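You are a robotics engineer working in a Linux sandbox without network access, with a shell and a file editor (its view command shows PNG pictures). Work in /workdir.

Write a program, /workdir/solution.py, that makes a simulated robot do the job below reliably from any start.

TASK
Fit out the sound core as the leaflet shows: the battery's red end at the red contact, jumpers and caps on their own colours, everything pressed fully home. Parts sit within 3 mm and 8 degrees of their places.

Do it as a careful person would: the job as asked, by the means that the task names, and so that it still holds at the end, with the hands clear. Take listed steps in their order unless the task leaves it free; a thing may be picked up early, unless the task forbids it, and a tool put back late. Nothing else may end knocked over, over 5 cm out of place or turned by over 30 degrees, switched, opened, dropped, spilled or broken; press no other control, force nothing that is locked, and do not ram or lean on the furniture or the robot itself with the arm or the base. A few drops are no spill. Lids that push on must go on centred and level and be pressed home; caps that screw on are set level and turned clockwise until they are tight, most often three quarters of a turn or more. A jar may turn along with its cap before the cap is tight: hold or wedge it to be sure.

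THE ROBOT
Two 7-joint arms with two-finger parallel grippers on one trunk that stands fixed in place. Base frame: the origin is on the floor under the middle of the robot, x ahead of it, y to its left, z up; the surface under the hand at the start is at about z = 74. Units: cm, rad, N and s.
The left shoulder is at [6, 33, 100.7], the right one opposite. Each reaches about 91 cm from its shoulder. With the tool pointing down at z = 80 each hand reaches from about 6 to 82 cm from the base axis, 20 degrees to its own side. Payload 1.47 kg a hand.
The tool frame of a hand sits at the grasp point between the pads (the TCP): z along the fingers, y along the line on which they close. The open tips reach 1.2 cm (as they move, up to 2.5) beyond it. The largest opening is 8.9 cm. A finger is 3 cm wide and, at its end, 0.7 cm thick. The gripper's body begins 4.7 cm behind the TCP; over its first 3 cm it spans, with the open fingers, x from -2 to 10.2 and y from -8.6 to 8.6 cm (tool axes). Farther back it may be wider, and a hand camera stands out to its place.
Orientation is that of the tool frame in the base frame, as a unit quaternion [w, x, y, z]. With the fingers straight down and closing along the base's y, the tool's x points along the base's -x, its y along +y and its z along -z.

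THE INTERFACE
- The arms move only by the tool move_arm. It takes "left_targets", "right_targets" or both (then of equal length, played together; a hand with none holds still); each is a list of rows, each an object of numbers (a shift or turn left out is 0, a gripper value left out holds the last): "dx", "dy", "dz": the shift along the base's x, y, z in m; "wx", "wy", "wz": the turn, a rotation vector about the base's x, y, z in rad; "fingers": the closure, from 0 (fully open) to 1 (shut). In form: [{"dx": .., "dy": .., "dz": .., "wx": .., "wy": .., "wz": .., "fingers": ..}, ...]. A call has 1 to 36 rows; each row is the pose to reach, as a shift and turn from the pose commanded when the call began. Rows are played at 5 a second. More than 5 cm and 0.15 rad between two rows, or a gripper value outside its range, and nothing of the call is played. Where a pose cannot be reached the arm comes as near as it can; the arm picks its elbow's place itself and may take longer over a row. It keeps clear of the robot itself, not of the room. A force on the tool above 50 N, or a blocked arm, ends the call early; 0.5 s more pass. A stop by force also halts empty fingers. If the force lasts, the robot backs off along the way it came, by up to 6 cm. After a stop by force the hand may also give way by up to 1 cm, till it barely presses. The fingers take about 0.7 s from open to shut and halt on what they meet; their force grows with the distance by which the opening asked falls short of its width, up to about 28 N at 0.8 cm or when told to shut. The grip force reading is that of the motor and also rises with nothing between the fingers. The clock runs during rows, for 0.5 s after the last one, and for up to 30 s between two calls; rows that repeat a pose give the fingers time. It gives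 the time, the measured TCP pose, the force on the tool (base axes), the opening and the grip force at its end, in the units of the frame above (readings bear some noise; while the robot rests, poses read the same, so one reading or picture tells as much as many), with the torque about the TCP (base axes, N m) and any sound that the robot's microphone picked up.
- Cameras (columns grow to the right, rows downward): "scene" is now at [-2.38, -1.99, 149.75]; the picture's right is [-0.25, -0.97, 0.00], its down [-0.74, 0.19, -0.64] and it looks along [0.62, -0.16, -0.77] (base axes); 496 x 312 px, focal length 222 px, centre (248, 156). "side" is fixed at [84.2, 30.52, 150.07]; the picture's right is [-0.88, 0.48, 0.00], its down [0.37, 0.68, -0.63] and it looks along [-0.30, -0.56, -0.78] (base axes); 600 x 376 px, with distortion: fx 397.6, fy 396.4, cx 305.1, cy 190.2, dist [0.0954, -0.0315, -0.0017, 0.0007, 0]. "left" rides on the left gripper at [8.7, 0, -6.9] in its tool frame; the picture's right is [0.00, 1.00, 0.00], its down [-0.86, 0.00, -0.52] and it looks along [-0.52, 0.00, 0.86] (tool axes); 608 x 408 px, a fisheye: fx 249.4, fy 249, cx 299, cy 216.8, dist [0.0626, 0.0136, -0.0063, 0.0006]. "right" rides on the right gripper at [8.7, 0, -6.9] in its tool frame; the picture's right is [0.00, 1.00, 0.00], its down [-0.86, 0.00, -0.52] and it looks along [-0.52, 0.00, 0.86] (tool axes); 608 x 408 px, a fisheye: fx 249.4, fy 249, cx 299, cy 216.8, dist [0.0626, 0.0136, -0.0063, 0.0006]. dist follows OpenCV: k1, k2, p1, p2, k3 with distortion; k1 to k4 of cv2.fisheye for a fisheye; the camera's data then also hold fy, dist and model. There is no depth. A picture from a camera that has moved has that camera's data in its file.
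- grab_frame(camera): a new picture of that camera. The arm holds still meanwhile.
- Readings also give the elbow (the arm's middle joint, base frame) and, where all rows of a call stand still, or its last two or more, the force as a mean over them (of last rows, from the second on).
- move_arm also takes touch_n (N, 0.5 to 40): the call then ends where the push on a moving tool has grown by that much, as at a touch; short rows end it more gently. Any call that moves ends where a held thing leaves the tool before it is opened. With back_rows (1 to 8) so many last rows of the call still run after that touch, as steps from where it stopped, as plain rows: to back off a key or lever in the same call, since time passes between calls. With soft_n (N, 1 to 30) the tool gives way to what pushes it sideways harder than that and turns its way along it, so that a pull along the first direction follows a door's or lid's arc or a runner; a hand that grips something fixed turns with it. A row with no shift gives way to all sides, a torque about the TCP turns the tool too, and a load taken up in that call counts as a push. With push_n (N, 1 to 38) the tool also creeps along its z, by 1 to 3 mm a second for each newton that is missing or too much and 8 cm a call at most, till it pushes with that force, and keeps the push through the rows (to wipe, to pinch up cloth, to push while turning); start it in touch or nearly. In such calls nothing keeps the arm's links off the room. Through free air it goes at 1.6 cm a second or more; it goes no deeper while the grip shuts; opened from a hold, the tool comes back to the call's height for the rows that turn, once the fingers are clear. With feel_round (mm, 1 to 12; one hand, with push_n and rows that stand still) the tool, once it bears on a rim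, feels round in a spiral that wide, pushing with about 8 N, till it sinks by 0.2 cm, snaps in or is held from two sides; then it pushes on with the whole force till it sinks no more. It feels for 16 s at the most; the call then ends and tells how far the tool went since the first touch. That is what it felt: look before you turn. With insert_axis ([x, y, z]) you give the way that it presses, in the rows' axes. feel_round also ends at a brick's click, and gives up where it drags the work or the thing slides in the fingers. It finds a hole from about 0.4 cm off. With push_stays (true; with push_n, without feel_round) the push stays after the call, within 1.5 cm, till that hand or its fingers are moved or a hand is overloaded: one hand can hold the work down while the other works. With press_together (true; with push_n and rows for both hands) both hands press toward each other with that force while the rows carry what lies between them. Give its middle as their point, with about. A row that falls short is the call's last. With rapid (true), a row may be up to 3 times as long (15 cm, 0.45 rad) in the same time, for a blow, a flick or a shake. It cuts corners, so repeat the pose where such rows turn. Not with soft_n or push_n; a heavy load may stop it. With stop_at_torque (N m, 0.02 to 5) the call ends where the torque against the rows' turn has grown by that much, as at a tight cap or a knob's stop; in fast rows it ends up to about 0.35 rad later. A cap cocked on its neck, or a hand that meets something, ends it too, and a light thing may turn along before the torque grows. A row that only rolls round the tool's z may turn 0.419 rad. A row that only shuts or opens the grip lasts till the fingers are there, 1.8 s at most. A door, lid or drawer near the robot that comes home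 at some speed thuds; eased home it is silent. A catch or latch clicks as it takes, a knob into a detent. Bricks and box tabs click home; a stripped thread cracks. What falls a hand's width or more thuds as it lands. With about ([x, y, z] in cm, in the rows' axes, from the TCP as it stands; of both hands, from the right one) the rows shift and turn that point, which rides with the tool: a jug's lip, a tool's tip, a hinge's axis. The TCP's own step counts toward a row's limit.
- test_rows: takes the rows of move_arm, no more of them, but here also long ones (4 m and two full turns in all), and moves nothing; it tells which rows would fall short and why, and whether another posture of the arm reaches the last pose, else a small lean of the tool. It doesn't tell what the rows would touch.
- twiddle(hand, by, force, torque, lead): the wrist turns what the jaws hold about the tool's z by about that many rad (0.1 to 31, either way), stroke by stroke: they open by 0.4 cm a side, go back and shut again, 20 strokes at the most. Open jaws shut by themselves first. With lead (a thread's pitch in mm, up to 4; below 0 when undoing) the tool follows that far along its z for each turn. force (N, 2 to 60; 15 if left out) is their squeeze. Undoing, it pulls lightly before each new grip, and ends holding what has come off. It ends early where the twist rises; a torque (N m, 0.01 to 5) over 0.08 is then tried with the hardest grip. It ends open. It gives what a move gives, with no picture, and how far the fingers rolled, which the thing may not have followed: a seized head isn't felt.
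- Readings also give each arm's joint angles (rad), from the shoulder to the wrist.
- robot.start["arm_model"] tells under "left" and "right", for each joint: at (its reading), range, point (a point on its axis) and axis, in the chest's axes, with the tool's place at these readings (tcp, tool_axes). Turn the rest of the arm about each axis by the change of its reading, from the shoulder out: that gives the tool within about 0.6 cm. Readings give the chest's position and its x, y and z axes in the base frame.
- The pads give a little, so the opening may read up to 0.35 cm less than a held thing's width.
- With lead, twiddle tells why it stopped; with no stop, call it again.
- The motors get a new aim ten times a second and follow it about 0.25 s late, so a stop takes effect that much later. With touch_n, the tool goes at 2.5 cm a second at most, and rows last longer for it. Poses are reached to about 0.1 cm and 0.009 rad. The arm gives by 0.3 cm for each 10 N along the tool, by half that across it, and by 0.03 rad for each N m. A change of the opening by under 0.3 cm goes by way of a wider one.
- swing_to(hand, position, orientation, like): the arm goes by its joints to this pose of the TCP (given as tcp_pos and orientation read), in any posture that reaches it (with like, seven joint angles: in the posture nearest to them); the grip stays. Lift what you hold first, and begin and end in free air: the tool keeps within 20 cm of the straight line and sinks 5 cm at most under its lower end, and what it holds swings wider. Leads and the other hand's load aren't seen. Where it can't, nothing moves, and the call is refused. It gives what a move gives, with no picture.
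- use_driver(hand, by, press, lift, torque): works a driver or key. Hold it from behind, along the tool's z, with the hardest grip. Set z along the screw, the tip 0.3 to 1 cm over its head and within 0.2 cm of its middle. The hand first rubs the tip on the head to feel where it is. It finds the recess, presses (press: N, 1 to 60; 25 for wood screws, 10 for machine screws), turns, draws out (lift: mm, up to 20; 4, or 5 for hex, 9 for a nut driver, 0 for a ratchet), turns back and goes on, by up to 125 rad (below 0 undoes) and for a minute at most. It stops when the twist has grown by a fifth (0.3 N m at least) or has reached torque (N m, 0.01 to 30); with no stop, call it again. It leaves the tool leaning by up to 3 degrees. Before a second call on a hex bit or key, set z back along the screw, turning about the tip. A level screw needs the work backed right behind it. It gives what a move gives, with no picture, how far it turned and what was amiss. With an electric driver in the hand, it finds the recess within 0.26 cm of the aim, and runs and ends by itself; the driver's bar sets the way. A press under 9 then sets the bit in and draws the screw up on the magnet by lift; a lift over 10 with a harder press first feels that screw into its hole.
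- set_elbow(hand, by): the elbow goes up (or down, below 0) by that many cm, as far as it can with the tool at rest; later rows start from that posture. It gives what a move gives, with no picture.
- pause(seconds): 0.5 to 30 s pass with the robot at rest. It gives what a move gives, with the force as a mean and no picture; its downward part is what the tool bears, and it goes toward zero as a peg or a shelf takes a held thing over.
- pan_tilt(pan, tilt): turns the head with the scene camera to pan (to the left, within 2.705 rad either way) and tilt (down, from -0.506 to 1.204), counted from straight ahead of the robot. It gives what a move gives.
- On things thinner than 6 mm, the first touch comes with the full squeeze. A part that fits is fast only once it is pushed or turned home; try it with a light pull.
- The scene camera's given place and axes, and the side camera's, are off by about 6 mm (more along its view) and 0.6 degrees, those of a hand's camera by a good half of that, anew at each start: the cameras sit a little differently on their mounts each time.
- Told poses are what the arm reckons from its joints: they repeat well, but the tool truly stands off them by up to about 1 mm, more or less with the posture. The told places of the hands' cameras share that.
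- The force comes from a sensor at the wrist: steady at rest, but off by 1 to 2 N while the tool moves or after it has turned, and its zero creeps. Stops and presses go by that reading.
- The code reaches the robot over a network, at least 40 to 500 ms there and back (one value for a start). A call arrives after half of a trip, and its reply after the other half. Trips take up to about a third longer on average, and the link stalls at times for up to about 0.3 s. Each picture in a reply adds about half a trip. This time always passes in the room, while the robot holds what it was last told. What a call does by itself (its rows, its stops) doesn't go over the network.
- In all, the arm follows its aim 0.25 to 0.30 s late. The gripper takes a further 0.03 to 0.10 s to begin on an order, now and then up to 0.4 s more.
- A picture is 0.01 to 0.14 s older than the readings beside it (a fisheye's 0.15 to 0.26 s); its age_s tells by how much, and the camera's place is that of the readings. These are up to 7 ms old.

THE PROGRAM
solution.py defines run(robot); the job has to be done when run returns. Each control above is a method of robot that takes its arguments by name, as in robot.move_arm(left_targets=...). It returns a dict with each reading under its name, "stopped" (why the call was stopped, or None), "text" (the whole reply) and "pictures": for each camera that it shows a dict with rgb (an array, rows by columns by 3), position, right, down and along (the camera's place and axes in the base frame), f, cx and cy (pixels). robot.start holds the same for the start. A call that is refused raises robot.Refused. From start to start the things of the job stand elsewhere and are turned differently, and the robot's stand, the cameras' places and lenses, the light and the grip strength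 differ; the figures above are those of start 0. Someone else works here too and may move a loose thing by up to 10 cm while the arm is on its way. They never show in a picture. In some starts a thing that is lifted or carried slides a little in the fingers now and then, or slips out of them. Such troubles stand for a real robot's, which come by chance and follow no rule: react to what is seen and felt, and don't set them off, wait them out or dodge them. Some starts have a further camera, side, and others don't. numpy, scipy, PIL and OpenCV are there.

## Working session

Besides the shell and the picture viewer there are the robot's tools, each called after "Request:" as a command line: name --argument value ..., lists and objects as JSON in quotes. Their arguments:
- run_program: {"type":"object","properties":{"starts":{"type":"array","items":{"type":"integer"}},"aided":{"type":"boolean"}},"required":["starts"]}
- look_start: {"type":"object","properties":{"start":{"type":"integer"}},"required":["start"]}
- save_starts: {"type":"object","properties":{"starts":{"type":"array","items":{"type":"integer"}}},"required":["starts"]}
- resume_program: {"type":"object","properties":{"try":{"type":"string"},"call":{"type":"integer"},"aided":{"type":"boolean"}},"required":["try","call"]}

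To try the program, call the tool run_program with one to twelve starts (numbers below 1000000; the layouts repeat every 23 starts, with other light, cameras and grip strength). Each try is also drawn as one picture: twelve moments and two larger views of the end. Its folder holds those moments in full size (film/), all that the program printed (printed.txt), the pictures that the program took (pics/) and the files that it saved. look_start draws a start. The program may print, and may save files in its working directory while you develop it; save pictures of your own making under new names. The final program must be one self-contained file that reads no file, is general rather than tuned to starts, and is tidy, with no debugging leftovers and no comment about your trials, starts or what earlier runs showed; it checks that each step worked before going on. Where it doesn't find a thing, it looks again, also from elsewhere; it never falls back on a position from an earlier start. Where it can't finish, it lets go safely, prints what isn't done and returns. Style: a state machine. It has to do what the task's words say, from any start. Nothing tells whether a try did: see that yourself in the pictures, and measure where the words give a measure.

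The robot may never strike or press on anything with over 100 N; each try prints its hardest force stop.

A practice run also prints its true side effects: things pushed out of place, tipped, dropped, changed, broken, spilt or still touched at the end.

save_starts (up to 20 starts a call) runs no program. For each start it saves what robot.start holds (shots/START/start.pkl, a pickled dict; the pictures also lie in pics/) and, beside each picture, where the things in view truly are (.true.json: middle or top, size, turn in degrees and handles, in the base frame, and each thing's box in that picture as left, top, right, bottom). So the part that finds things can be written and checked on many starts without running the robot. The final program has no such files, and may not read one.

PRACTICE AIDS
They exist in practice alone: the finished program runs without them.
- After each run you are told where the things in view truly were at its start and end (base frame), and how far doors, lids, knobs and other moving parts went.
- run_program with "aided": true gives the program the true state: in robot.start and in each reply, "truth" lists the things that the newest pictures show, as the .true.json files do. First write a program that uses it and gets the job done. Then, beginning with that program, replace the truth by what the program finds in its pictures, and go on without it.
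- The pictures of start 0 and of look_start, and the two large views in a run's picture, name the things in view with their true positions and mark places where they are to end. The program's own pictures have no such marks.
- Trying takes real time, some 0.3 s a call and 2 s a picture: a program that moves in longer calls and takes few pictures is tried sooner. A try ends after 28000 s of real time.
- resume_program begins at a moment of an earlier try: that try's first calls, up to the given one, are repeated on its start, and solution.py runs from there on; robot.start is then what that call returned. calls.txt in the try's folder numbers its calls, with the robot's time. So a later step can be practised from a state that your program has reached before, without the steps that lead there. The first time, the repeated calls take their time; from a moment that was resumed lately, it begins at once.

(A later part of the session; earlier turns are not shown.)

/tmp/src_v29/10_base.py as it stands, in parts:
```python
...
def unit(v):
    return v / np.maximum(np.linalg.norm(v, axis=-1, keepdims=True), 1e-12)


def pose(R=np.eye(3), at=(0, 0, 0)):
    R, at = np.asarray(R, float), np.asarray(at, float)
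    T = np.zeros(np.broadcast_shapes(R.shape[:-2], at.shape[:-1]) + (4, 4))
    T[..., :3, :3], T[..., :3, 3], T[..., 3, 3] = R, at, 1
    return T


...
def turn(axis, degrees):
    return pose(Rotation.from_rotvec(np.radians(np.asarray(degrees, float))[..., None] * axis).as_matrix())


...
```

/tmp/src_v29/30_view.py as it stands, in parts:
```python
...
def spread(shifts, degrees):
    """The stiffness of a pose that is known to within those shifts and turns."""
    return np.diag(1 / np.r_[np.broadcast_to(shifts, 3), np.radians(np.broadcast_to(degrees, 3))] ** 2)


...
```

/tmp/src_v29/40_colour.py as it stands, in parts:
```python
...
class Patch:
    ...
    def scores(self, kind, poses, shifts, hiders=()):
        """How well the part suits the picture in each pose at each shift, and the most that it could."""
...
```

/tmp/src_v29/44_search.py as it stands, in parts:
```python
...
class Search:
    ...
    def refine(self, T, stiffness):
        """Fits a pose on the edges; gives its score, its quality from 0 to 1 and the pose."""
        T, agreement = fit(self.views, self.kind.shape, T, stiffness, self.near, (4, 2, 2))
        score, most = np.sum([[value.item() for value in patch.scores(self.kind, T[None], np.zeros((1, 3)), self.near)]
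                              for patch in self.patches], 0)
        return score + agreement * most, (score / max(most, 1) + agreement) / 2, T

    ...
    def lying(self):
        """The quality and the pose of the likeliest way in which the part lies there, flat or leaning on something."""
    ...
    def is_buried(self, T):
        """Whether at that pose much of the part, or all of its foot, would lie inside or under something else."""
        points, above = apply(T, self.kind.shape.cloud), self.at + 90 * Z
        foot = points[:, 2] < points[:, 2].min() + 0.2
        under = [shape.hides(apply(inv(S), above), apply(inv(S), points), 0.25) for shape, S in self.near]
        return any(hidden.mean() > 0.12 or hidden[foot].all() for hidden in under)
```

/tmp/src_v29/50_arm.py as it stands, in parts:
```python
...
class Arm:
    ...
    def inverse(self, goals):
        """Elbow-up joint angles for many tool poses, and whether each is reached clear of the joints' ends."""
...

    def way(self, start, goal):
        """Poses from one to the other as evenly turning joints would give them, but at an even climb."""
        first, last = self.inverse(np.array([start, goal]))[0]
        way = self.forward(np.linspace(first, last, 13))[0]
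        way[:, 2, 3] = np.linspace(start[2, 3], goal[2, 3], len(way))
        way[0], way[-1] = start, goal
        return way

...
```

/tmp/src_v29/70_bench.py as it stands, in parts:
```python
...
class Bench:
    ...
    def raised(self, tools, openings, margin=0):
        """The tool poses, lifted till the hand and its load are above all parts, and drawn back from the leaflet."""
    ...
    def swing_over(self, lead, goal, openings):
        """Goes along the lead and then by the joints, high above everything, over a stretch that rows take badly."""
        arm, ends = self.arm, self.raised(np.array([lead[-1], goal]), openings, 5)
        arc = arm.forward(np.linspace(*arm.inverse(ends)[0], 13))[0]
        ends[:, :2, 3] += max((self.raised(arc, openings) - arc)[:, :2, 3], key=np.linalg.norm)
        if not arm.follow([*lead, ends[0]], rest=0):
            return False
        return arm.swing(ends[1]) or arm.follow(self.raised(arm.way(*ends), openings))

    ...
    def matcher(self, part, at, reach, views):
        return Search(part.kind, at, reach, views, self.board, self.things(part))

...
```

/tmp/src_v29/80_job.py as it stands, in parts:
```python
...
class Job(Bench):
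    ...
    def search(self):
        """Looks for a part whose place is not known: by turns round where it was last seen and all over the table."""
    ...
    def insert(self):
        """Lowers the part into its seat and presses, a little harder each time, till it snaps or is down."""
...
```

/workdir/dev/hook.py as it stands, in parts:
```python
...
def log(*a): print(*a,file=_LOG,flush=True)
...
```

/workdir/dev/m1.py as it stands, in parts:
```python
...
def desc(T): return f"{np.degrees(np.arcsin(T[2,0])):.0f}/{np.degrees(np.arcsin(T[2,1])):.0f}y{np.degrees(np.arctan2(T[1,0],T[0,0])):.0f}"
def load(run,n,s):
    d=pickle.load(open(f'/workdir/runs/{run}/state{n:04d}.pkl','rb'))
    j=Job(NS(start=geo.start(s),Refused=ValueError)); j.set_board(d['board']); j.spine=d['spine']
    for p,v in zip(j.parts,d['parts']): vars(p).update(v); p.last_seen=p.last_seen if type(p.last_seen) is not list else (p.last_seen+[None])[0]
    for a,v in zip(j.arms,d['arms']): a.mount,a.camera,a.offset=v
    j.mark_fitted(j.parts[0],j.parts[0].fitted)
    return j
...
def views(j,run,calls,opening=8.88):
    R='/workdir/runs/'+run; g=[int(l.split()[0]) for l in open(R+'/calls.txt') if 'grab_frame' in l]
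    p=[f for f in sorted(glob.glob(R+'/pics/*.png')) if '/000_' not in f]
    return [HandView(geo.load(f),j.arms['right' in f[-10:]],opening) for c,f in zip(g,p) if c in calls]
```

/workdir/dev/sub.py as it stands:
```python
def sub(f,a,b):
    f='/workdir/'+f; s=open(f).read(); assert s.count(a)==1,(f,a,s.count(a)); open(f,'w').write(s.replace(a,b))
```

```bash
cd /workdir; cat src/44_search.py src/30_view.py
```

```text
# ---------------------------------------------------------------- finding parts

def lattice(x, y, z, step):
    """Shifts in even steps, up to that far either way along each axis."""
    ticks = [np.arange(-round(reach / step), round(reach / step) + 1) * step for reach in (x, y, z)]
    return np.array(list(itertools.product(*ticks)))


def ground_height(board, points):
    return board[2, 3] - BOARD[2] * (beyond_board(board, points) > 0)


def over_spine(board, points):
    return (np.abs(apply(inv(board), points)[..., :2]) < (16.5, 2.6)).all(-1)


def hints(views, board, known, kinds):
    """For each kind, the places in the work area where its paints and unexplained edges gather, likeliest first."""
    cell = 0.4
    local = np.stack(np.meshgrid(np.arange(-WALLS[0], WALLS[0], cell), np.arange(-FRONT, 32, cell), 0), -1)[:, :, 0]
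    grid = apply(board, local)
    grid[..., 2] = ground_height(board, grid) + 0.9 + 1.6 * over_spine(board, grid)
    free = in_work_area(board, grid, 0.5)
    votes, count = {kind: 0 for kind in kinds}, 0
    for view in views:
        patch, pixels = Patch(view, board, known), view.project(grid)
        weight = free * (view.sample(pixels, np.float32(patch.open)) > 0.9) * view.holds(pixels)
        weight = weight * np.minimum(1, 22 / np.linalg.norm(grid - view.eye, axis=-1)) ** 4
        edges = np.maximum(patch.edges.max(0), 0) * ~patch.busy
        for kind in kinds:
            colour = np.max([patch.colour(paint) for paint in kind.tells], (0, 1)).clip(0)
            votes[kind] += weight * view.sample(pixels, np.float32(colour + edges * kind.faint))
        count += weight
    found = {}
    for kind in kinds:
        vote = cv2.GaussianBlur(votes[kind] / (count + 0.3), (0, 0), 0.4 * kind.shape.radius / cell)
        peaks = (vote == cv2.dilate(vote, np.ones((7, 7)))) & (vote > 0.08)
        found[kind] = grid[peaks][np.argsort(-vote[peaks])][:6]
    return found


def views_of(views, at, count):
    """The nearest pictures that show a place whole."""
    around = at + lattice(1.2, 1.2, 0, 1.2)
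    seen = [view for view in views if np.linalg.norm(view.eye - at) < 42 and view.clear(around).mean() > 0.7]
    return sorted(seen, key=lambda view: np.linalg.norm(view.eye - at))[:count]


class Search:
    """Matches one kind of part against what some pictures show round a place."""

    def __init__(self, kind, at, reach, views, board, known):
        self.kind, self.at, self.reach, self.views, self.board = kind, at, reach, views, board
        self.near = [(shape, T) for shape, T in known if np.linalg.norm(apply(T, shape.middle) - at) < shape.radius + 9]
        size = reach + kind.shape.radius
        corners = at + lattice(size, size, size, size) * [1, 1, 0.7]
        self.patches = [Patch(view, board, self.near, corners) for view in views]

    def best(self, poses, shifts, count):
        """The best few of the poses, each at its best shift."""
        scores = sum(patch.scores(self.kind, poses, shifts)[0] for patch in self.patches[:3])
        kept = []
        for k in np.argsort(-scores.max(1)):
            T = shift(*shifts[scores[k].argmax()]) @ poses[k]
            alike = T @ self.kind.turns
            if all(angle_between(other, alike).min() > 25 or abs(other[2, 3] - T[2, 3]) > 0.9 for other in kept):
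                kept.append(T)
                if len(kept) == count:
                    break
        return kept

    def refine(self, T, stiffness):
        """Fits a pose on the edges; gives its score, its quality from 0 to 1 and the pose."""
        T, agreement = fit(self.views, self.kind.shape, T, stiffness, self.near, (4, 2, 2))
        score, most = np.sum([[value.item() for value in patch.scores(self.kind, T[None], np.zeros((1, 3)), self.near)]
                              for patch in self.patches], 0)
        return score + agreement * most, (score / max(most, 1) + agreement) / 2, T

    def tumbled(self, T):
        """Like refine, after trying the part at tilts and heights round that pose."""
        for degrees, reach in ((16, 0.6), (9, 0.3)):
            turns = twist(np.c_[np.zeros((27, 3)), np.radians(lattice(degrees, degrees, degrees, degrees))],
                          apply(T, self.kind.shape.middle))
            T = self.best(turns @ T, lattice(reach, reach, reach, 0.15), 1)[0]
        score, quality, T = self.refine(T, spread(0.3, 10))
        return score - 0.06 * abs(score), quality, T

    def lying(self):
        """The quality and the pose of the likeliest way in which the part lies there, flat or leaning on something."""
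        kind, reach, size = self.kind, self.reach, self.kind.shape.radius + self.reach
        around = lattice(size, size, 0, size / 2)
        heights = ground_height(self.board, self.at + around)
        levels, shifts = np.unique(heights), lattice(reach, reach, 0, 0.15)
        starts = self.best(np.concatenate([kind.laid(kind.rests, self.at, level) for level in levels]), shifts, 3)
        found = [self.refine(T, spread((0.3, 0.3, 0.03), (0.3, 0.3, 10))) for T in starts]
        quality = max(found, key=lambda item: item[0])[1]
        if over_spine(self.board, self.at):
            tilted = twist(np.c_[np.zeros((5, 3)), lattice(0.4, 0.4, 0, 0.4)[::2]])[:, None] @ kind.rests
            perched = kind.laid(np.concatenate(tilted), self.at, levels[-1] + 1.6)
            starts = self.best(perched, lattice(reach, reach, 1.6, 0.25), 5)
        elif len(levels) > 1 and quality > 0.1:
            tilt = turn(unit(np.cross((heights - heights.mean()) @ around, Z)), 25)
            starts = starts[:2] + self.best(kind.laid(tilt @ kind.rests, self.at, levels[0]), shifts, 2)
        if len(starts) > 3 or 0.1 < quality < 0.45:
            found += [self.tumbled(T) for T in starts]
        found = [item for item in found if not self.is_buried(item[2])]
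        return max(found, key=lambda item: item[0], default=(0, 0, None))[1:]

    def is_buried(self, T):
        """Whether at that pose much of the part, or all of its foot, would lie inside or under something else."""
        points, above = apply(T, self.kind.shape.cloud), self.at + 90 * Z
        foot = points[:, 2] < points[:, 2].min() + 0.2
        under = [shape.hides(apply(inv(S), above), apply(inv(S), points), 0.25) for shape, S in self.near]
        return any(hidden.mean() > 0.12 or hidden[foot].all() for hidden in under)

# ---------------------------------------------------------------- pictures

class View:
    """One picture with its camera."""

    def __init__(self, picture):
        self.rgb = np.asarray(picture['rgb'], np.float32)
        self.focal = np.array([picture['f'], picture.get('fy', picture['f'])])
        self.centre = np.array([picture['cx'], picture['cy']])
        self.fisheye = picture.get('model') == 'fisheye'
        self.dist = picture.get('dist')
        axes = np.array([picture['right'], picture['down'], picture['along']], float).T
        self.told = pose(Rotation.from_matrix(axes).as_matrix(), picture['position'])
        self.pose, self.eye, self.hiders, self.light = self.told, self.told[:3, 3], [], None

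    def project(self, points):
        """The pixels at which points of the base frame show."""
        c = (points - self.eye) @ self.pose[:3, :3]
        if not self.fisheye:
            return self.centre + self.focal * c[..., :2] / np.maximum(c[..., 2:], 1e-3)
        r = np.maximum(np.hypot(c[..., 0], c[..., 1]), 1e-9)
        return self.centre + self.focal * c[..., :2] * (self.bend(np.arctan2(r, c[..., 2])) / r)[..., None]

    def bend(self, angle):
        k, square = self.dist, angle * angle
        return angle * (1 + square * (k[0] + square * (k[1] + square * (k[2] + square * k[3]))))

    def rays(self, pixels):
        """The direction in which each pixel of a fisheye looks."""
        flat = (pixels - self.centre) / self.focal
        r, angles = np.maximum(np.linalg.norm(flat, axis=-1, keepdims=True), 1e-9), np.linspace(0, 1.5, 200)
        angle = np.interp(r, self.bend(angles), angles)
        return np.concatenate([flat / r * np.sin(angle), np.cos(angle)], -1) @ self.pose[:3, :3].T

    def holds(self, pixels, border=6):
        """Whether pixels lie in the picture, inside the lens circle and off the gripper's housing."""
        u, v = pixels[..., 0], pixels[..., 1]
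        height, width = self.rgb.shape[:2]
        inside = (u > border) & (v > border) & (u < width - border) & (v < height - border)
        if self.fisheye:
            inside &= np.hypot(u - self.centre[0], v - self.centre[1]) < 1.12 * self.focal[0] - border
            inside &= v < self.centre[1] + 0.58 * self.focal[1] - border
        return inside

    def sample(self, pixels, image=None):
        """What the picture, or an image of its size, holds at those pixels."""
        flat = pixels.reshape(len(pixels), -1, 2).astype(np.float32)
        image = self.rgb if image is None else image
        found = cv2.remap(image, flat, None, cv2.INTER_CUBIC, borderMode=cv2.BORDER_REPLICATE)
        return found.reshape(pixels.shape[:-1] + image.shape[2:])

    def clear(self, points, hiders=()):
        """Which points show in the picture, with the fingers and the given shapes in the way."""
        seen = self.holds(self.project(points))
        for shape, T in itertools.chain(self.hiders, hiders):
            back = inv(T)
            seen[seen] = ~shape.hides(apply(back, self.eye), apply(back, points[seen]), 0.06)
        return seen


class Edges:
    """A shape's edges in one picture, each point with the colour steps that were found across it."""

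    def __init__(self, view, shape, T, reach, hiders=(), keep=None, own=False):
        index, at, across, rim = shape.outline(apply(inv(T), view.eye))
        at, across, along = apply(T, at), across @ T[:3, :3].T, shape.along[index] @ T[:3, :3].T
        seen = np.ones(len(at), bool) if keep is None else keep(at)
        seen[seen] = view.holds(view.project(at[seen])) if own else view.clear(at[seen], hiders)
        self.view, self.index, self.at, self.rim = view, index[seen], at[seen], rim[seen]
        self.pixels = view.project(self.at)
        normal = (view.project(self.at + 0.01 * across[seen]) - self.pixels) / 0.01
        tangent = (view.project(self.at + 0.01 * along[seen]) - self.pixels) / 0.01
        self.gain = across[seen] * np.linalg.norm(normal, axis=1, keepdims=True)
        self.weight = np.minimum(1, shape.span[self.index] * np.linalg.norm(tangent, axis=1) / 3)
        self.normal = unit(normal)
        self.steps, self.strength = np.zeros((2, len(self.at), 4))
        if len(self.at):
            self.find_steps(unit(tangent), reach)

    def find_steps(self, tangent, reach):
        """Finds for each point the four strongest colour steps within that many pixels across its edge."""
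        offsets = np.arange(-reach - 1, reach + 1.1, 0.5)
        line = self.pixels[:, None] + offsets[:, None] * self.normal[:, None]
        strips = [self.view.sample(line + k * tangent[:, None]) for k in (-1.2, 0, 1.2)]
        colour = sum(strips) / 3

        def contrast(change, level):
            grey = change.mean(-1, keepdims=True)
            return np.linalg.norm(grey + 1.5 * (change - grey), axis=-1) / (level.mean(-1) + 40)

        slope = contrast(colour[:, 2:] - colour[:, :-2], colour[:, 1:-1])
        sideways = contrast(strips[2] - strips[0], colour)[:, 2:-2] / 2.4
        before, here, after = slope[:, :-2], slope[:, 1:-1], slope[:, 2:]
        top = (here > before) & (here >= after)
        place = offsets[2:-2] + 0.25 * (before - after) / np.minimum(before + after - 2 * here, -1e-9) * top
        size = np.maximum(here - 1.5 * sideways, 0) * top
        best = np.argsort(-size, axis=1)[:, :4]
        size = np.take_along_axis(size, best, 1)
        self.steps = np.take_along_axis(place, best, 1)
        self.strength = size ** 2 / (size ** 2 + 0.035 ** 2) * (0.6 + 0.4 * size / (size[:, :1] + 1e-9))

    def motion(self, about):
        """How far each point moves across its edge, in pixels, with a twist round `about`."""
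        return np.hstack([self.gain, np.cross(self.at - about, self.gain)])

    def agreement(self):
        """From 0 to 1, how well each point lies on a colour step."""
        return (self.strength * np.exp(-0.5 * (self.steps / 0.8) ** 2)).max(1, initial=0)


def settle(J, edges, stiffness, reach, pull):
    """The change of the unknowns that lays the edges on their colour steps; springs draw it towards `pull`."""
    steps, strength, weight = (np.concatenate([getattr(e, k) for e in edges]) for k in ('steps', 'strength', 'weight'))
    delta = np.zeros(len(pull))
    for blur in np.repeat([reach / 2.5, reach / 3.5], 3):
        odds = strength * np.exp(-0.5 * ((steps - (J @ delta)[:, None]) / blur) ** 2)
        odds *= (weight / (odds.sum(1) + 0.15) / max(blur, 1) ** 2)[:, None]
        delta = np.linalg.solve((J.T * odds.sum(1)) @ J + stiffness, J.T @ (odds * steps).sum(1) + stiffness @ pull)
    return delta


def spread(shifts, degrees):
    """The stiffness of a pose that is known to within those shifts and turns."""
    return np.diag(1 / np.r_[np.broadcast_to(shifts, 3), np.radians(np.broadcast_to(degrees, 3))] ** 2)


def fit(views, shape, T, stiffness, hiders=(), reaches=(5, 3, 2), keep=None):
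    """Refines a pose on the edges in the pictures; gives it with the share of its edges that were found."""
    first = T
    for reach in reaches:
        about = apply(T, shape.middle)
        edges = [Edges(view, shape, T, reach, hiders, keep) for view in views]
        J = np.vstack([e.motion(about) for e in edges])
        T = twist(settle(J, edges, stiffness, reach, untwist(first @ inv(T), about)), about) @ T
    edges = [Edges(view, shape, T, 2, hiders, keep) for view in views]
    weight = np.concatenate([e.weight * np.where(e.rim, 1, 0.5) for e in edges])
    return T, weight @ np.concatenate([e.agreement() for e in edges]) / max(weight.sum(), 5)
```

```bash
cd /workdir/dev; cat m1.py; cat c4.py | head -40; ls ../runs/029_start61/*.pkl | tr '\n' ' '; grep -n grab_frame ../runs/029_start61/calls.txt | awk -F: '$1>370 && $1<392' | cut -c1-80; grep -n grab_frame ../runs/029_start40/calls.txt | awk -F: '$1>370 && $1<395' | cut -c1-80; cd ../runs; grep -h -A1 "inspect \[cage\]" 02[89]*/log.txt | grep " q " | cut -c1-80
```

```text
from eng import *
def desc(T): return f"{np.degrees(np.arcsin(T[2,0])):.0f}/{np.degrees(np.arcsin(T[2,1])):.0f}y{np.degrees(np.arctan2(T[1,0],T[0,0])):.0f}"
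def load(run,n,s):
    d=pickle.load(open(f'/workdir/runs/{run}/state{n:04d}.pkl','rb'))
    j=Job(NS(start=geo.start(s),Refused=ValueError)); j.set_board(d['board']); j.spine=d['spine']
    for p,v in zip(j.parts,d['parts']): vars(p).update(v); p.last_seen=p.last_seen if type(p.last_seen) is not list else (p.last_seen+[None])[0]
    for a,v in zip(j.arms,d['arms']): a.mount,a.camera,a.offset=v
    j.mark_fitted(j.parts[0],j.parts[0].fitted)
    return j
if __name__=='__main__':
    j=load('021_start14',356,14); p=j.parts[9]; k=p.kind; g=grips_of(k)
    relief=Relief(j.board,j.things(p)); spot=relief.free_spot((48,0)); print(spot,p.middle,desc(p.pose),len(p.missed))
    rests = k.distinct(k.rests[np.isfinite([k.unsteadiness(r) for r in k.rests])], 25, k.turns)
    stages=k.laid(rests,spot,spot[2]); seat=g.options(j.seat(p),relief,j.arms,3.)[0]
    B=[g.options(s,relief,j.arms,.5)[0] for s in stages]
    for s,b in zip(stages,B): print(desc(s),apply(s,k.shape.middle)[2].round(2),k.unsteadiness(s),(b+g.costs).min().round(1),'direct',(b+g.costs+seat).min().round(1),'to',[(b+g.costs+c).min().round(0) for c in B[:1]+B[-2:]])
    for dz in (-.1,-.05,0,.05):
        b=g.options(shift(z=dz)@p.pose,relief,j.arms,.5,p.missed)[0]; print(dz,(b+g.costs+seat).min(),np.array([(b+g.costs+c).min().round(0) for c in B]))
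def views(j,run,calls,opening=8.88):
    R='/workdir/runs/'+run; g=[int(l.split()[0]) for l in open(R+'/calls.txt') if 'grab_frame' in l]
    p=[f for f in sorted(glob.glob(R+'/pics/*.png')) if '/000_' not in f]
    return [HandView(geo.load(f),j.arms['right' in f[-10:]],opening) for c,f in zip(g,p) if c in calls]
from m1 import *
run='028_start35'
j=load(run,263,12); p=j.parts[11]; k=p.kind
d=pickle.load(open(f'../runs/{run}/d0286_check.pkl','rb')); j.spine=d['spine']; p.pose=d['poses'][11]
V=views(j,run,range(279,287))
print(j.see_seated(p,views(j,run,range(276,279),1.95)),j.see_seated(p,V))
q,T=j.matcher(p,p.middle,.9,V).lying(); print(q,desc(T),j.in_pocket(p,T))
rng=np.random.default_rng(0)
for run,n,s in (('028_start34',349,11),('028_start38',293,15)):
    j=load(run,n,s); j.mark_fitted(j.parts[13],True); j.mark_fitted(j.parts[12],True); p=j.parts[14]; k=p.kind; T0=p.pose
    for roll in (0,8,23,37):
        p.pose=T0@turn(Z,roll); seq=desc(p.pose)
        for it in range(6):
            t1=time.time(); j.part=p; p.tries.clear(); j.plan(); m=j.move
            if m is None: seq+=' NONE'; break
            tl=lambda T:np.degrees(np.arcsin(T[2,0])).round()
            if m.seats: seq+=f' seat({tl(m.take):.0f}>{tl(m.put):.0f})'; break
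            T=m.put@inv(m.take)@p.pose; c=apply(T,k.shape.middle); L=k.laid(T,c,ground_height(j.board,c))
            seq+=f' ({desc(m.take)}>{desc(m.put)} d{(T-L)[2,3]:.1f} {time.time()-t1:.0f}s)'; p.pose=L
        print(seq,flush=True)
../runs/029_start61/d0055_align.pkl ../runs/029_start61/d0062_check.pkl ../runs/029_start61/d0069_check.pkl ../runs/029_start61/d0078_align.pkl ../runs/029_start61/d0090_check.pkl ../runs/029_start61/d0099_align.pkl ../runs/029_start61/d0105_check.pkl ../runs/029_start61/d0115_align.pkl ../runs/029_start61/d0121_check.pkl ../runs/029_start61/d0130_align.pkl ../runs/029_start61/d0137_check.pkl ../runs/029_start61/d0165_align.pkl ../runs/029_start61/d0172_check.pkl ../runs/029_start61/d0181_align.pkl ../runs/029_start61/d0187_check.pkl ../runs/029_start61/d0195_align.pkl ../runs/029_start61/d0201_check.pkl ../runs/029_start61/d0217_align.pkl ../runs/029_start61/d0226_check.pkl ../runs/029_start61/d0235_align.pkl ../runs/029_start61/d0246_check.pkl ../runs/029_start61/d0261_align.pkl ../runs/029_start61/d0272_check.pkl ../runs/029_start61/d0280_align.pkl ../runs/029_start61/d0287_check.pkl ../runs/029_start61/d0297_check.pkl ../runs/029_start61/d0303_check.pkl ../runs/029_start61/d0317_align.pkl ../runs/029_start61/d0338_align.pkl ../runs/029_start61/d0345_check.pkl ../runs/029_start61/d0355_align.pkl ../runs/029_start61/d0362_check.pkl ../runs/029_start61/d0389_align.pkl ../runs/029_start61/d0397_check.pkl ../runs/029_start61/d0401_check.pkl ../runs/029_start61/d0407_check.pkl ../runs/029_start61/d0411_check.pkl ../runs/029_start61/state0046.pkl ../runs/029_start61/state0069.pkl ../runs/029_start61/state0090.pkl ../runs/029_start61/state0105.pkl ../runs/029_start61/state0121.pkl ../runs/029_start61/state0137.pkl ../runs/029_start61/state0149.pkl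 ../runs/029_start61/state0172.pkl ../runs/029_start61/state0187.pkl ../runs/029_start61/state0201.pkl ../runs/029_start61/state0226.pkl ../runs/029_start61/state0253.pkl ../runs/029_start61/state0272.pkl ../runs/029_start61/state0287.pkl ../runs/029_start61/state0303.pkl ../runs/029_start61/state0309.pkl ../runs/029_start61/state0323.pkl ../runs/029_start61/state0345.pkl ../runs/029_start61/state0362.pkl ../runs/029_start61/state0372.pkl ../runs/029_start61/state0397.pkl ../runs/029_start61/state0401.pkl ../runs/029_start61/state0407.pkl ../runs/029_start61/state0411.pkl 375:375 846.9 s grab_frame
379:379 857.2 s grab_frame
382:382 882.0 s grab_frame
389:389 899.9 s grab_frame
378:378 831.4 s grab_frame
382:382 840.9 s grab_frame
385:385 864.3 s grab_frame
393:393 881.1 s grab_frame
   q [0.65] [ 0.05 -8.97  1.95] 0/0y15
   q [0.53] [-14.97  -8.7    1.48] -89/1y-179
   q [0.57] [ 0.04 -8.93  2.  ] 1/0y-4
   q [0.52] [-15.38  -8.85   1.42] 0/-90y30
   #326 swing {'hand': 'right'} F [-2.3 -2.1 -0.6] o 3.37 q [ 0.2   0.66  0.82  
   q [0.58] [-9.99 -8.61  1.47] -89/-0y6
   q [0.51] [ -5.59 -18.05   0.29] -0/-90y29
```

```bash
cd /workdir/dev; export OMP_NUM_THREADS=1 OPENBLAS_NUM_THREADS=1; cat > c5.py <<'E'
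from m1 import *
for run,n,s,calls in (('029_start61',372,15,(375,379)),('029_start40',374,17,(378,382))):
    j=load(run,n,s); p=j.parts[14]; k=p.kind
    V=views(j,run,calls); S=j.matcher(p,p.middle,.9,V)
    q,T=S.lying(); print(run,q,desc(T))
    for a in range(-30,30,5):
        sc,q2,T2=S.refine(T@turn(Z,a),spread((0.3, 0.3, 0.03), (0.3, 0.3, 10)))
        print(a,round(sc,1),round(q2,3),round(sum(pt.scores(k,T2[None],np.zeros((1,3)))[0].item() for pt in S.patches),1),end=' | ')
    print()
E
ls ../runs/029_start40/state03*; python c5.py
```

```text
../runs/029_start40/state0316.pkl
../runs/029_start40/state0331.pkl
../runs/029_start40/state0348.pkl
../runs/029_start40/state0363.pkl
../runs/029_start40/state0374.pkl
029_start61 0.5089484004139124 -0/-90y29
-30 54.2 0.503 27.9 | -25 57.0 0.528 28.3 | -20 55.7 0.514 27.9 | -15 53.3 0.497 26.8 | -10 54.3 0.511 27.0 | -5 55.5 0.515 28.3 | 0 54.7 0.505 27.6 | 5 52.8 0.483 27.5 | 10 59.1 0.539 31.0 | 15 65.8 0.612 31.8 | 20 65.0 0.608 32.4 | 25 55.1 0.52 29.5 | 
029_start40 0.521663585906623 0/-90y30
-30 55.3 0.516 28.6 | -25 55.1 0.519 28.6 | -20 55.6 0.512 28.3 | -15 51.8 0.484 27.4 | -10 55.2 0.515 28.1 | -5 56.5 0.529 29.1 | 0 56.5 0.523 29.0 | 5 54.4 0.498 28.5 | 10 56.5 0.521 29.8 | 15 61.3 0.573 31.3 | 20 62.6 0.592 31.9 | 25 55.7 0.531 28.8 | 
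```

```bash
cd /workdir; export OMP_NUM_THREADS=1 OPENBLAS_NUM_THREADS=1; python - <<'E'
import sys; sys.path.insert(0,'dev')
from sub import sub
sub('src/44_search.py','''        found = [item for item in found if not self.is_buried(item[2])]
        return max(found, key=lambda item: item[0], default=(0, 0, None))[1:]
''','''        found = [item for item in found if not self.is_buried(item[2])]
        return self.rolled(*max(found, key=lambda item: item[0]))[1:] if found else (0, None)

    def rolled(self, score, quality, T):
        """The match as it is or, for a six-sided part on its side, a clearly better one at another roll."""
        found = [(score + 0.04 * abs(score), quality, T)]
        if self.kind.rolls and not self.kind.round and abs(T[2, 2]) < 0.5 and quality > 0.2:
            found += [self.refine(T @ turn(Z, roll), spread((0.3, 0.3, 0.03), 0.3)) for roll in range(5, 60, 5)]
        return max(found, key=lambda item: item[0])
''')
E
cat dev/eng.py | head -20; python dev/build.py; cd dev; python c5.py | cut -c1-400; grep -h -B1 -A3 "inspect \[crystal\]" ../runs/02[6-9]*/log.txt | grep " q \[" | cut -c1-80; grep -l "inspect \[crystal\]" ../runs/02[6-9]*/log.txt
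```

```text
import sys,glob,json,pickle,time,os
sys.path.insert(0,'/workdir/dev')
import geo
from geo import save
for f in sorted(glob.glob(os.environ.get('SRC','/workdir/src')+'/*.py')): exec(compile(open(f).read(),f,'exec'))
np.set_printoptions(precision=3,suppress=True,linewidth=170)
def truth(s):
    seen={}
    for f in sorted(glob.glob(f'/workdir/shots/{s}/pics/*.true.json')):
        for t in json.load(open(f))['things']: seen[(t['name'],tuple(t['centre']))]=t
    return list(seen.values())
def overlay(view,items,centre,half,n=256,hiders=(),gamma=.8):
    c=view.project(np.asarray(centre,float)); k=half*249/np.linalg.norm(centre-view.eye); s=n/(2*k)
    A=np.array([[s,0,n/2-s*c[0]],[0,s,n/2-s*c[1]]])
    im=cv2.warpAffine(view.rgb,A,(n,n),flags=cv2.INTER_CUBIC); im=(255*(np.clip(im,0,255)/255)**gamma).astype(np.uint8)
    for shape,T in items:
        e=Edges(view,shape,T,2,hiders); a=e.agreement()
        for p,g in zip(e.pixels@A[:,:2].T+A[:,2],a):
            cv2.circle(im,(int(p[0]*16),int(p[1]*16)),10,(0,255,0) if g>.4 else (255,0,255),-1,cv2.LINE_AA,4)
    return im
029_start61 0.6137658578811477 -16/-74y29
-30 52.5 0.493 26.4 | -25 54.6 0.513 27.1 | -20 55.6 0.516 28.3 | -15 54.6 0.505 27.5 | -10 52.6 0.481 27.6 | -5 60.4 0.553 31.3 | 0 66.0 0.613 31.9 | 5 63.5 0.601 32.1 | 10 54.6 0.513 28.9 | 15 54.2 0.504 27.6 | 20 57.6 0.53 28.6 | 25 55.1 0.507 27.1 | 
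029_start40 0.5912273627300293 -20/-70y30
-30 55.7 0.514 28.2 | -25 56.4 0.527 29.2 | -20 56.6 0.522 29.1 | -15 54.3 0.499 28.2 | -10 56.6 0.518 29.9 | -5 61.2 0.569 31.3 | 0 62.8 0.593 32.0 | 5 55.0 0.533 28.8 | 10 54.6 0.518 28.6 | 15 54.7 0.518 28.5 | 20 55.6 0.516 28.4 | 25 52.4 0.489 27.3 | 
   q [0.54] [-15.56 -18.87  -0.48] -90/-0y-133
   q [-0.09]
   q [0.6] missing []
   q [0.63] [-15.11 -17.89   0.24] 0/-0y32
   #305 swing {'hand': 'left'} F [ 0.   0.1 -0.1] o 8.89 q [-0.08  0.36  0.89  2
   q [0.52] [  0.72 -18.18  -0.39] 0/-90y-152
   q [0.53] [  0.05 -18.     0.3 ] -0/0y18
../runs/026_start5/log.txt
../runs/027_start5/log.txt
../runs/028_start35/log.txt
```

```bash
cd /workdir/dev; export OMP_NUM_THREADS=1 OPENBLAS_NUM_THREADS=1; cat > c6.py <<'E'
from m1 import *
import re
for R in sorted(glob.glob('/workdir/runs/02[6-9]*')):
    run=R.split('/')[-1]; L=[l for l in open(R+'/log.txt') if l[0]!=' ']
    for a,b in zip(L,L[1:]):
        m=re.match(r'inspect \[(crystal|cage)\] #(\d+)',a)
        if not m: continue
        n0=int(m[2]); n1=int(re.search(r'#(\d+)',b)[1]); s=int(run.split('start')[1])%23
        if not os.path.exists(f'{R}/state{n0:04d}.pkl'): continue
        try: j=load(run,n0,s)
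        except Exception as e: print(run,'ERR',e); continue
        p=[p for p in j.parts if p.name==m[1]][0]
        if p.pose is None: continue
        V=views(j,run,range(n0+1,n1+1)); t=time.time(); q,T=j.matcher(p,p.middle,.9,V).lying()
        print(run,m[1],n0,len(V),round(q,2),T is not None and desc(T),round(time.time()-t,1))
E
python c6.py
```

```text
Traceback (most recent call last):
  File "/workdir/dev/c6.py", line 14, in <module>
    V=views(j,run,range(n0+1,n1+1)); t=time.time(); q,T=j.matcher(p,p.middle,.9,V).lying()
                                                        ~~~~~~~~~~~~~~~~~~~~~~~~~~~~~~~~^^
  File "/workdir/src/44_search.py", line 96, in lying
    starts = self.best(np.concatenate([kind.laid(kind.rests, self.at, level) for level in levels]), shifts, 3)
  File "/workdir/src/44_search.py", line 65, in best
    for k in np.argsort(-scores.max(1)):
                         ^^^^^^^^^^
AttributeError: 'int' object has no attribute 'max'
```

```bash
cd /workdir/dev; export OMP_NUM_THREADS=1 OPENBLAS_NUM_THREADS=1; sed -i 's/V=views(j,run,range(n0+1,n1+1)); t=time.time();/V=views(j,run,range(n0+1,n1+1))\n        if not V: print(run,n0,n1,"no views"); continue\n        t=time.time();/' c6.py; python c6.py
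```

```text
026_start5 663 671 no views
026_start5 680 686 no views
027_start5 664 671 no views
027_start5 732 739 no views
028_start27 cage 366 2 0.65 0/0y15 1.8
028_start35 crystal 298 2 0.6 -45/-45y-152 0.4
028_start35 crystal 317 2 0.53 -0/0y18 0.2
029_start29 cage 326 2 0.54 -85/5y-155 1.0
029_start39 cage 353 2 0.57 1/0y-4 1.7
029_start40 cage 374 2 0.59 -20/-70y30 1.0
029_start43 cage 323 2 0.65 -0/0y34 1.8
029_start57 cage 402 2 0.58 -89/-0y6 1.1
029_start61 cage 372 2 0.61 -16/-74y29 0.9
```

```bash
cd /workdir/dev; export OMP_NUM_THREADS=1 OPENBLAS_NUM_THREADS=1; sed -n '126,146p;196,204p' ../runs/029_start25/calls.txt | cut -c1-150; grep -c "SHORT\|REFUSED" ../runs/02[89]*/log.txt | tr '\n' ' ' | sed 's#../runs/##g; s#/log.txt##g'; grep -h "SHORT\|REFUSED" ../runs/02[89]*/log.txt | cut -c1-230 | head -30; ls; cat hook.py | head -70
```

```text
126 256.1 s move_arm
127 256.2 s grab_frame
128 261.4 s move_arm
129 265.5 s move_arm
130 266.9 s move_arm
131 268.1 s move_arm
132 269.7 s swing_to
133 273.4 s move_arm
134 275.6 s move_arm
135 275.8 s grab_frame
136 279.3 s move_arm
137 281.6 s move_arm
138 281.7 s grab_frame
139 285.5 s move_arm
140 289.0 s move_arm
141 290.7 s move_arm
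142 291.5 s move_arm
143 292.4 s move_arm
144 293.6 s swing_to
145 296.2 s move_arm
146 296.3 s grab_frame
196 365.6 s move_arm
197 365.7 s grab_frame
198 393.2 s move_arm
199 397.5 s move_arm
200 397.6 s grab_frame
201 400.7 s move_arm
202 401.9 s move_arm
203 403.7 s move_arm
204 407.2 s move_arm
028_start23:0 028_start26:0 028_start27:0 028_start30:0 028_start31:0 028_start33:0 028_start34:0 028_start35:0 028_start36:0 028_start38:0 028_start41:0 028_start45:0 029_start24:0 029_start25:3 029_start28:0 029_start29:0 029_start32:0 029_start37:0 029_start39:0 029_start40:0 029_start42:0 029_start43:0 029_start57:0 029_start61:0    REFUSED swing_to it found no way there; nothing moved
   SHORT [-4.33  2.74  1.13] [3.7 9.5 2.9] [ 0.06  1.23  0.29  0.34  0.14  1.78 -0.6 ] ['left hand out of reach, approached as far as the arm can: row 2 (row 2: the arm is stretched; short by 2.1 cm and 0.07 rad)']
   SHORT [-0.16  0.05 -2.35] [-0.2 -0.2 -0.1] [ 0.19  1.25 -0.1   0.39  0.46  1.65  1.96] ['left hand out of reach, approached as far as the arm can: row 4 (row 4: the arm is stretched; short by 2.4 cm and 0.0 rad)']
SP.pkl
armlib.py
b0.py
b1.py
boot.pkl
boot.py
build.py
c1.py
c2.py
c3.py
c4.py
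c5.py
c6.py
cal.pkl
cal0.py
cal1.py
cal2.pkl
cal2.py
dimfit.py
eng.py
exp1.py
exp2.py
exp3.py
exp4.py
exp5.py
f0.py
f1.py
f2.py
f3.py
geo.py
h1.py
h1_0.pkl
h1_1.pkl
h2.py
h3.py
hook.py
ins.py
k1.py
k2.py
kin.py
learn.py
learn2.py
lg.sh
m0.py
m1.py
m2.py
m3.py
m4.py
m5.py
m6.py
m7.py
model_run.py
models0.py
mont.py
mounts.pkl
o1.txt
o2.txt
p1.py
p2.py
pf.py
pf1.pkl
pf2.pkl
pf2.py
pf3.py
pic.py
reg.py
s1.py
snd.py
snd2.py
sp0.py
sp1.py
sp2.py
spine.pkl
spine2.pkl
st.py
sub.py
survey_run.py
t1.py
t2.py
tg.sh
tones.pkl
v1.py
v2.py
v3.py
v4.py
v5.py
x_drop.py
x_off.py


# ======== dev hook
import pickle,time,os,sys,traceback,glob,copy
_LOG=open('log.txt','w'); _t0=time.time()
np.set_printoptions(precision=2,suppress=True,linewidth=200)
def log(*a): print(*a,file=_LOG,flush=True)
_NAMES={'lens block':'lens','copper light module':'light module','purple crystal':'crystal','crystal cage':'cage','green battery':'battery','battery clip':'clip','orange button cap':'orange cap','blue button cap':'blue cap'}
class Spy:
    def __init__(s,r): s.r=r; s.Refused=r.Refused; s.start=r.start; s.n=0; s.job=None; s.pics=0
    def __getattr__(s,name):
        f=getattr(s.r,name)
        def g(**k):
            s.n+=1; _q=[s.job.arm and s.job.arm.joints]
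            try: r=f(**k)
            except Exception as e: log('   REFUSED',name,e); raise
            j=s.job; a=j.arm
            if name=='grab_frame':
                s.last=r
                P=dict(r['pictures'][k['camera']]); pickle.dump(P,open(f'p{s.n}.pkl','wb')) if DUMP else None
                return r
            o={x:y for x,y in k.items() if not x.endswith('targets') and x not in('position','orientation','like','insert_axis')}
            snd=[l for l in r['text'].split('\n') if 'heard' in l.lower()]
            rows=k.get('left_targets') or k.get('right_targets') or []
            grip=len(rows)==2 and 'fingers' in rows[0] and abs(rows[0]['dx'])<1e-9
            if a and (name=='move_arm' and (o or grip) or r['stopped'] or snd or name in('swing_to','set_elbow')):
                h=a.hand; keep=a.sounds[:]; a.read(r); a.sounds[:]=keep; rel=''
                if getattr(j,'home',None) is not None and j.state in('insert','tamp','relatch','review','poke'): rel='rel '+str((inv(j.spine)[:3,:3]@(a.pose-j.home)[:3,3]))+' %.1fd'%angle_between(a.pose,j.home)
                if name in('swing_to','set_elbow'): rel=f'q {_q[0]} > {a.joints}'
                log(f'   #{s.n} {name[:5]}',o,'F',np.array(r[h+'_contact_force']).round(1),'o',r[h+'_opening'],rel,('TOUCH' if 'touch was asked' in r['stopped'] or 'as much as was asked' in r['stopped'] else 'STOP '+r['stopped'][:200]) if r['stopped'] else '',*snd)
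            if TEXT: log(len(rows),r['text'])
            return r
        return g
DUMP=False; TEXT=False
def _ov(view,items,centre,half,n=240):
    c=view.project(np.asarray(centre,float)); k=half*249/np.linalg.norm(centre-view.eye); s=n/(2*k)
    A=np.array([[s,0,n/2-s*c[0]],[0,s,n/2-s*c[1]]])
    im=cv2.warpAffine(view.rgb,A,(n,n),flags=cv2.INTER_CUBIC); im=(255*(np.clip(im,0,255)/255)**.8).astype(np.uint8)
    for i,(shape,T) in enumerate(items):
        e=Edges(view,shape,T,2,items[:i]+items[i+1:]); a=e.agreement()
        for p,g in zip(e.pixels@A[:,:2].T+A[:,2],a): cv2.circle(im,(int(p[0]*16),int(p[1]*16)),9,(0,255,0) if g>.4 else (255,0,255),-1,cv2.LINE_AA,4)
    return im
def snap(job,tag,views,items,centre,half):
    im=np.hstack([_ov(v,items,centre,half) for v in views]); cv2.putText(im,f'{job.robot.n} {tag}',(3,12),0,.4,(255,255,0))
    cv2.imwrite(f'ov{job.robot.n:04d}_{tag}.jpg',im[:,:,::-1])
def tw(T,about=(0,0,0)): d=untwist(T,about); return f'{d[:3]} {np.degrees(d[3:]).round(1)}'
def desc(T): return f"{np.degrees(np.arcsin(T[2,0])):.0f}/{np.degrees(np.arcsin(T[2,1])):.0f}y{np.degrees(np.arctan2(T[1,0],T[0,0])):.0f}"
def wrap(cls,name,after):
    f=getattr(cls,name)
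    def g(self,*a,**k):
        r=f(self,*a,**k); after(self,r,*a); return r
    g.__name__=name; setattr(cls,name,g)
_Q=[]
def _arr(self,T,options,f=Arm.arrive):
    if not self.is_near(T,1.6,3): log('   SHORT',tw(self.pose@inv(T),T[:3,3]),self.joints,[l[:200] for l in self.reply['text'].split('\n') if 'reach' in l or 'short' in l])
    return f(self,T,options)
Arm.arrive=_arr
wrap(Search,'lying',lambda s,r:_Q.append(round(float(r[0]),2)))
_R=[None]
_H=[0]
def _rf(s,r,*a): _R[0]=r; s.bq=max(getattr(s,'bq',0),r[1]); _H[0]=s.bq
wrap(Search,'refine',_rf)
def _true(j,kind,near):
    return [t for t in j.robot.last.get('truth',[]) if _NAMES.get(t['name'],t['name'])==kind.name and np.linalg.norm(np.array(t['centre'])-near)<2.5]
def _dump(j,view,tag,**k):
    pickle.dump(dict(pic=j.robot.last['pictures'][j.arm.hand],mount=j.arm.mount,camera=j.arm.camera,opening=view.opening,step=j.parts.index(j.part),board=j.board,spine=j.spine,
        fitted=[p.fitted for p in j.parts],poses=[p.pose for p in j.parts],truth=j.robot.last.get('truth'),**k),open(f'd{j.robot.n:04d}_{tag}.pkl','wb'))
def _po(self,part,forces,f=Job.press_on):
    log('   press_on',part.name,part.seat[0,3]); return f(self,part,forces)
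Job.press_on=_po
```

```bash
cd /workdir; python - <<'E'
import sys; sys.path.insert(0,'dev')
from sub import sub
sub('src/50_arm.py','''    def way(self, start, goal):''','''    def within_reach(self, T):
        """That pose or, if the arm would be stretched there, one a little nearer to the shoulder."""
        poses = pose(at=np.arange(0, 10, 3)[:, None] * unit((self.points[0] - T[:3, 3]) * [1, 1, 0])) @ T
        return poses[self.inverse(poses)[1].argmax()]

    def way(self, start, goal):''')
sub('src/70_bench.py','''        arm, ends = self.arm, self.raised(np.array([lead[-1], goal]), openings, 5)
''','''        arm = self.arm
        ends = np.array([arm.within_reach(T) for T in self.raised(np.array([lead[-1], goal]), openings, 5)])
''')
E
cat dev/build.py; sed -n 70,140p dev/hook.py; ls runs/029_start25/state01*
```

```text
import sys,glob,pickle
src=''.join(open(f).read() for f in sorted(glob.glob('/workdir/src/*.py')))
if sys.argv[1:2]!=['final']:
    src+=open('/workdir/dev/hook.py').read()
    for a in sys.argv[1:]:
        if a.startswith('resume='):
            run,n=a[7:].split(':'); d=pickle.load(open(f'/workdir/runs/{run}/state{int(n):04d}.pkl','rb')); d['n']=int(n)
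            d['arm_model']=pickle.load(open('/workdir/shots/%d/start.pkl'%(int(run.split('start')[1])%23),'rb'))['arm_model']
            src+=f'RESUME={pickle.dumps(d)!r}\n'
        elif a.endswith('.py'): src+=open(a).read()
        else: src+=a+'\n'
open('/workdir/solution.py','w').write(src); compile(src,'s','exec')
Job.press_on=_po
def _fh(j,slide,view):
    k=j.part.kind; T=view.tool@j.held; nominal=j.gripped; m=apply(nominal,k.shape.middle); c=apply(T,k.shape.middle); _dump(j,view,j.state,gripped=j.gripped)
    log(f'   #{j.robot.n} hold q{_H[0]:.2f} slide {slide:.2f}',untwist(j.held@inv(nominal),m)[:3],*[f"true {(np.array(t['centre'])-apply(view.tool,m))@view.tool[:3,:3]} {t['tilt']}" for t in _true(j,k,c)])
    if abs(slide)>.14: snap(j,'hold',[view],[(k.shape,T)],c,k.shape.radius+1)
wrap(Job,'see_hold',_fh)
def _ss(j,ag,view,*a):
    k=j.part.kind; seat=j.spine@j.part.seat
    log(f'   spine a{ag:.2f}',tw(inv(j.board@j.part.seat)@seat))
    if j.held is not None: snap(j,'seat',[view],[(k.shape,view.tool@j.held),(j.assembly,j.spine)],seat[:3,3]+Z,k.shape.radius+2)
wrap(Job,'see_spine',_ss)
def _sd(j,r,p,views):
    _dump(j,views[-1],'check'); log(f'   #{j.robot.n} seated q{r[0]:.2f} h{r[1]:.2f}',*[f"true {apply(inv(j.spine),np.array(t['centre']))-apply(p.seat,p.kind.shape.middle)} {t['yaw']} {t['tilt']}" for t in _true(j,p.kind,p.middle)])
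    snap(j,'check',views,[(p.kind.shape,p.pose)],p.middle,p.kind.shape.radius+1.5)
wrap(Job,'see_seated',_sd)
def _wf(name,f):
    g=globals()[name]
    def h(*a): r=g(*a); f(r); return r
    globals()[name]=h
_wf('find_board',lambda r:log(f'   board {r[1]:.2f}')); _wf('calibrate',lambda r:log(f'   calibrated {r[1]:.2f}'))
def _after(j,name):
    p=j.part
    if name in('survey','search'): log('   q',_Q,'missing',[q.kind.name for q in j.parts if q.pose is None])
    if name=='inspect':
        log('   q',_Q, *(() if p.pose is None else (apply(inv(j.board),p.middle),desc(p.pose))))
        if p.pose is not None and j.views: snap(j,'insp',j.views[-2:],[(p.kind.shape,p.pose)],p.middle,p.kind.shape.radius+1.5)
    if name=='plan' and j.move: m=j.move; j.planned=p.pose; log('   ',m.arm.hand,m.width,desc(m.take),'>',desc(m.put),m.seats)
    if name=='pick' and _R[0]: log('   hover q%.2f'%_R[0][1],tw(_R[0][2]@inv(j.planned),apply(j.planned,p.kind.shape.middle)))
    _Q.clear()
def _save(j):
    d=dict(spine=j.spine,board=j.board,parts=[{k:v for k,v in vars(p).items() if k!='kind'} for p in j.parts],arms=[(a.mount,a.camera,a.offset) for a in j.arms],arm=j.arm and j.arms.index(j.arm),
           clock=max(a.reply['clock'] for a in j.arms),tcp=[a.told[:3,3] for a in j.arms])
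    pickle.dump(d,open(f'state{j.robot.n:04d}.pkl','wb'))
def _load(j,d):
    j.set_board(d['board']); j.spine=d['spine']; j.arm=None if d['arm'] is None else j.arms[d['arm']]
    for p,v in zip(j.parts,d['parts']): vars(p).update({k:v[k] for k in ('pose','fitted','quality')}); p.last_seen=v['last_seen'] if type(v['last_seen']) is not list else (v['last_seen']+[None])[0]
    j.arms[0].sounds=['snap']*j.open_latches(); ({})
    for a,v in zip(j.arms,d['arms']): a.mount,a.camera,a.offset=v; a.read(j.robot.start)
    j.mark_fitted(j.parts[0],j.parts[0].fitted)
RESUME=None; STOP=None
def run(robot):
    spy=Spy(robot); log(os.getcwd(),globals().get('SOFT'))
    if RESUME:
        d=pickle.loads(RESUME); spy.start=dict(robot.start); spy.start['arm_model']=d['arm_model']
        spy.start['pictures']={h:dict(rgb=np.zeros((4,4,3)),f=1,cx=0,cy=0,right=X,down=Y,along=Z,position=X) for h in HANDS}
    j=spy.job=Job(spy); j.state=''
    def traced(state):
        def g():
            j.state=name=state.__name__
            if name=='choose':
                _save(j)
                if STOP and sum(p.fitted for p in j.parts)>=STOP: return None
            else: log(f'{name} [{j.part.kind.name if j.part else ""}] #{spy.n} t={max(a.reply["clock"] for a in j.arms):.0f} real={time.time()-_t0:.0f}')
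            try: nxt=state()
            except Mishap as m: log('   MISHAP',m); raise
            _after(j,name)
            return nxt
        g.__name__=state.__name__
        return g
    for n in 'find survey choose search inspect plan nudge pick carry put_back set_down align insert check tamp relatch review recover finish poke'.split():
        if hasattr(j,n): setattr(j,n,traced(getattr(j,n)))
    if RESUME: _load(j,d); j.find=j.choose; spy.n=d['n']
    try: j.run()
    except Exception: log(traceback.format_exc()); print(traceback.format_exc()[-600:])
    log('END',spy.n,f'real={time.time()-_t0:.0f} cpu={time.process_time():.0f}')
runs/029_start25/state0113.pkl
runs/029_start25/state0127.pkl
runs/029_start25/state0131.pkl
runs/029_start25/state0143.pkl
runs/029_start25/state0198.pkl
```

```bash
cd /workdir; python dev/build.py resume=029_start25:127 STOP=6
```

```text
(no output)
```

Request:
resume_program --try "029_start25" --call 127

```text
start 25: the program ran to its end; ended at 325 s after 35 calls; force stops 0; side effects: none; picture: runs/030_start25/film.png
truly, at the start (base frame, cm): speaker middle [57.0, 23.3, 76.4], turned 4.0 degrees; lens block middle [66.5, -40.4, 75.3], turned 82.0 degrees; copper light module middle [65.6, -4.6, 76.3], turned -141.0 degrees; purple crystal middle [50.3, -6.3, 76.4], turned 176.0 degrees; crystal cage middle [56.9, -30.5, 77.0], turned 148.0 degrees; green battery middle [50.1, 14.9, 76.0], turned 82.0 degrees; battery clip middle [45.2, 5.0, 75.1], turned 49.0 degrees; battery clip middle [67.5, 23.7, 76.2], turned -14.0 degrees; sound card middle [52.6, -23.3, 76.0], turned -178.0 degrees; red jumper middle [69.4, 5.1, 76.1], turned 117.0 degrees; white jumper middle [74.7, 0.8, 75.0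], turned -176.0 degrees; cutoff pin middle [61.8, 20.8, 76.1], turned -70.0 degrees; switch block middle [73.7, 11.0, 75.9], turned -60.0 degrees; orange button cap middle [66.1, -24.5, 75.7], turned 58.0 degrees; blue button cap middle [64.1, -30.0, 75.7], turned -51.0 degrees; core spine middle [60.8, -5.2, 76.2], turned -90.0 degrees
truly, at the end (base frame, cm): speaker middle [60.9, 8.6, 77.0], turned -90.0 degrees; lens block middle [66.5, -40.4, 75.3], turned 82.0 degrees; copper light module middle [65.6, -4.6, 76.3], turned -141.0 degrees; purple crystal middle [50.3, -6.3, 76.4], turned 176.0 degrees; crystal cage middle [56.9, -30.5, 77.0], turned 148.0 degrees; green battery middle [60.9, 4.0, 76.6], turned -90.0 degrees; battery clip middle [60.8, 2.1, 76.8], turned 90.0 degrees; battery clip middle [60.8, 5.9, 76.8], turned -91.0 degrees; sound card middle [60.8, -2.6, 76.7], turned -90.0 degrees; red jumper middle [69.4, 5.1, 76.1], turned 117.0 degrees; white jumper middle [74.7, 0.8, 75.0], turned -176.0 degrees; cutoff pin middle [61.8, 20.8, 76.1], turned -70.0 degrees; switch block middle [60.8, -9.8, 76.9], turned -91.0 degrees; orange button cap middle [66.1, -24.5, 75.7], turned 58.0 degrees; blue button cap middle [64.1, -30.0, 75.7], turned -51.0 degrees; core spine middle [60.8, -5.2, 76.2], turned -90.0 degrees
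Mishap: the fingers did not get hold of the switch block.
Not done: the red jumper is not fitted.
Not done: the white jumper is not fitted.
Not done: the cutoff pin is not fitted.
Not done: the orange cap is not fitted.
Not done: the blue cap is not fitted.
Not done: the crystal is not fitted.
Not done: the light module is not fitted.
Not done: the lens is not fitted.
Not done: the cage is not fitted.
```

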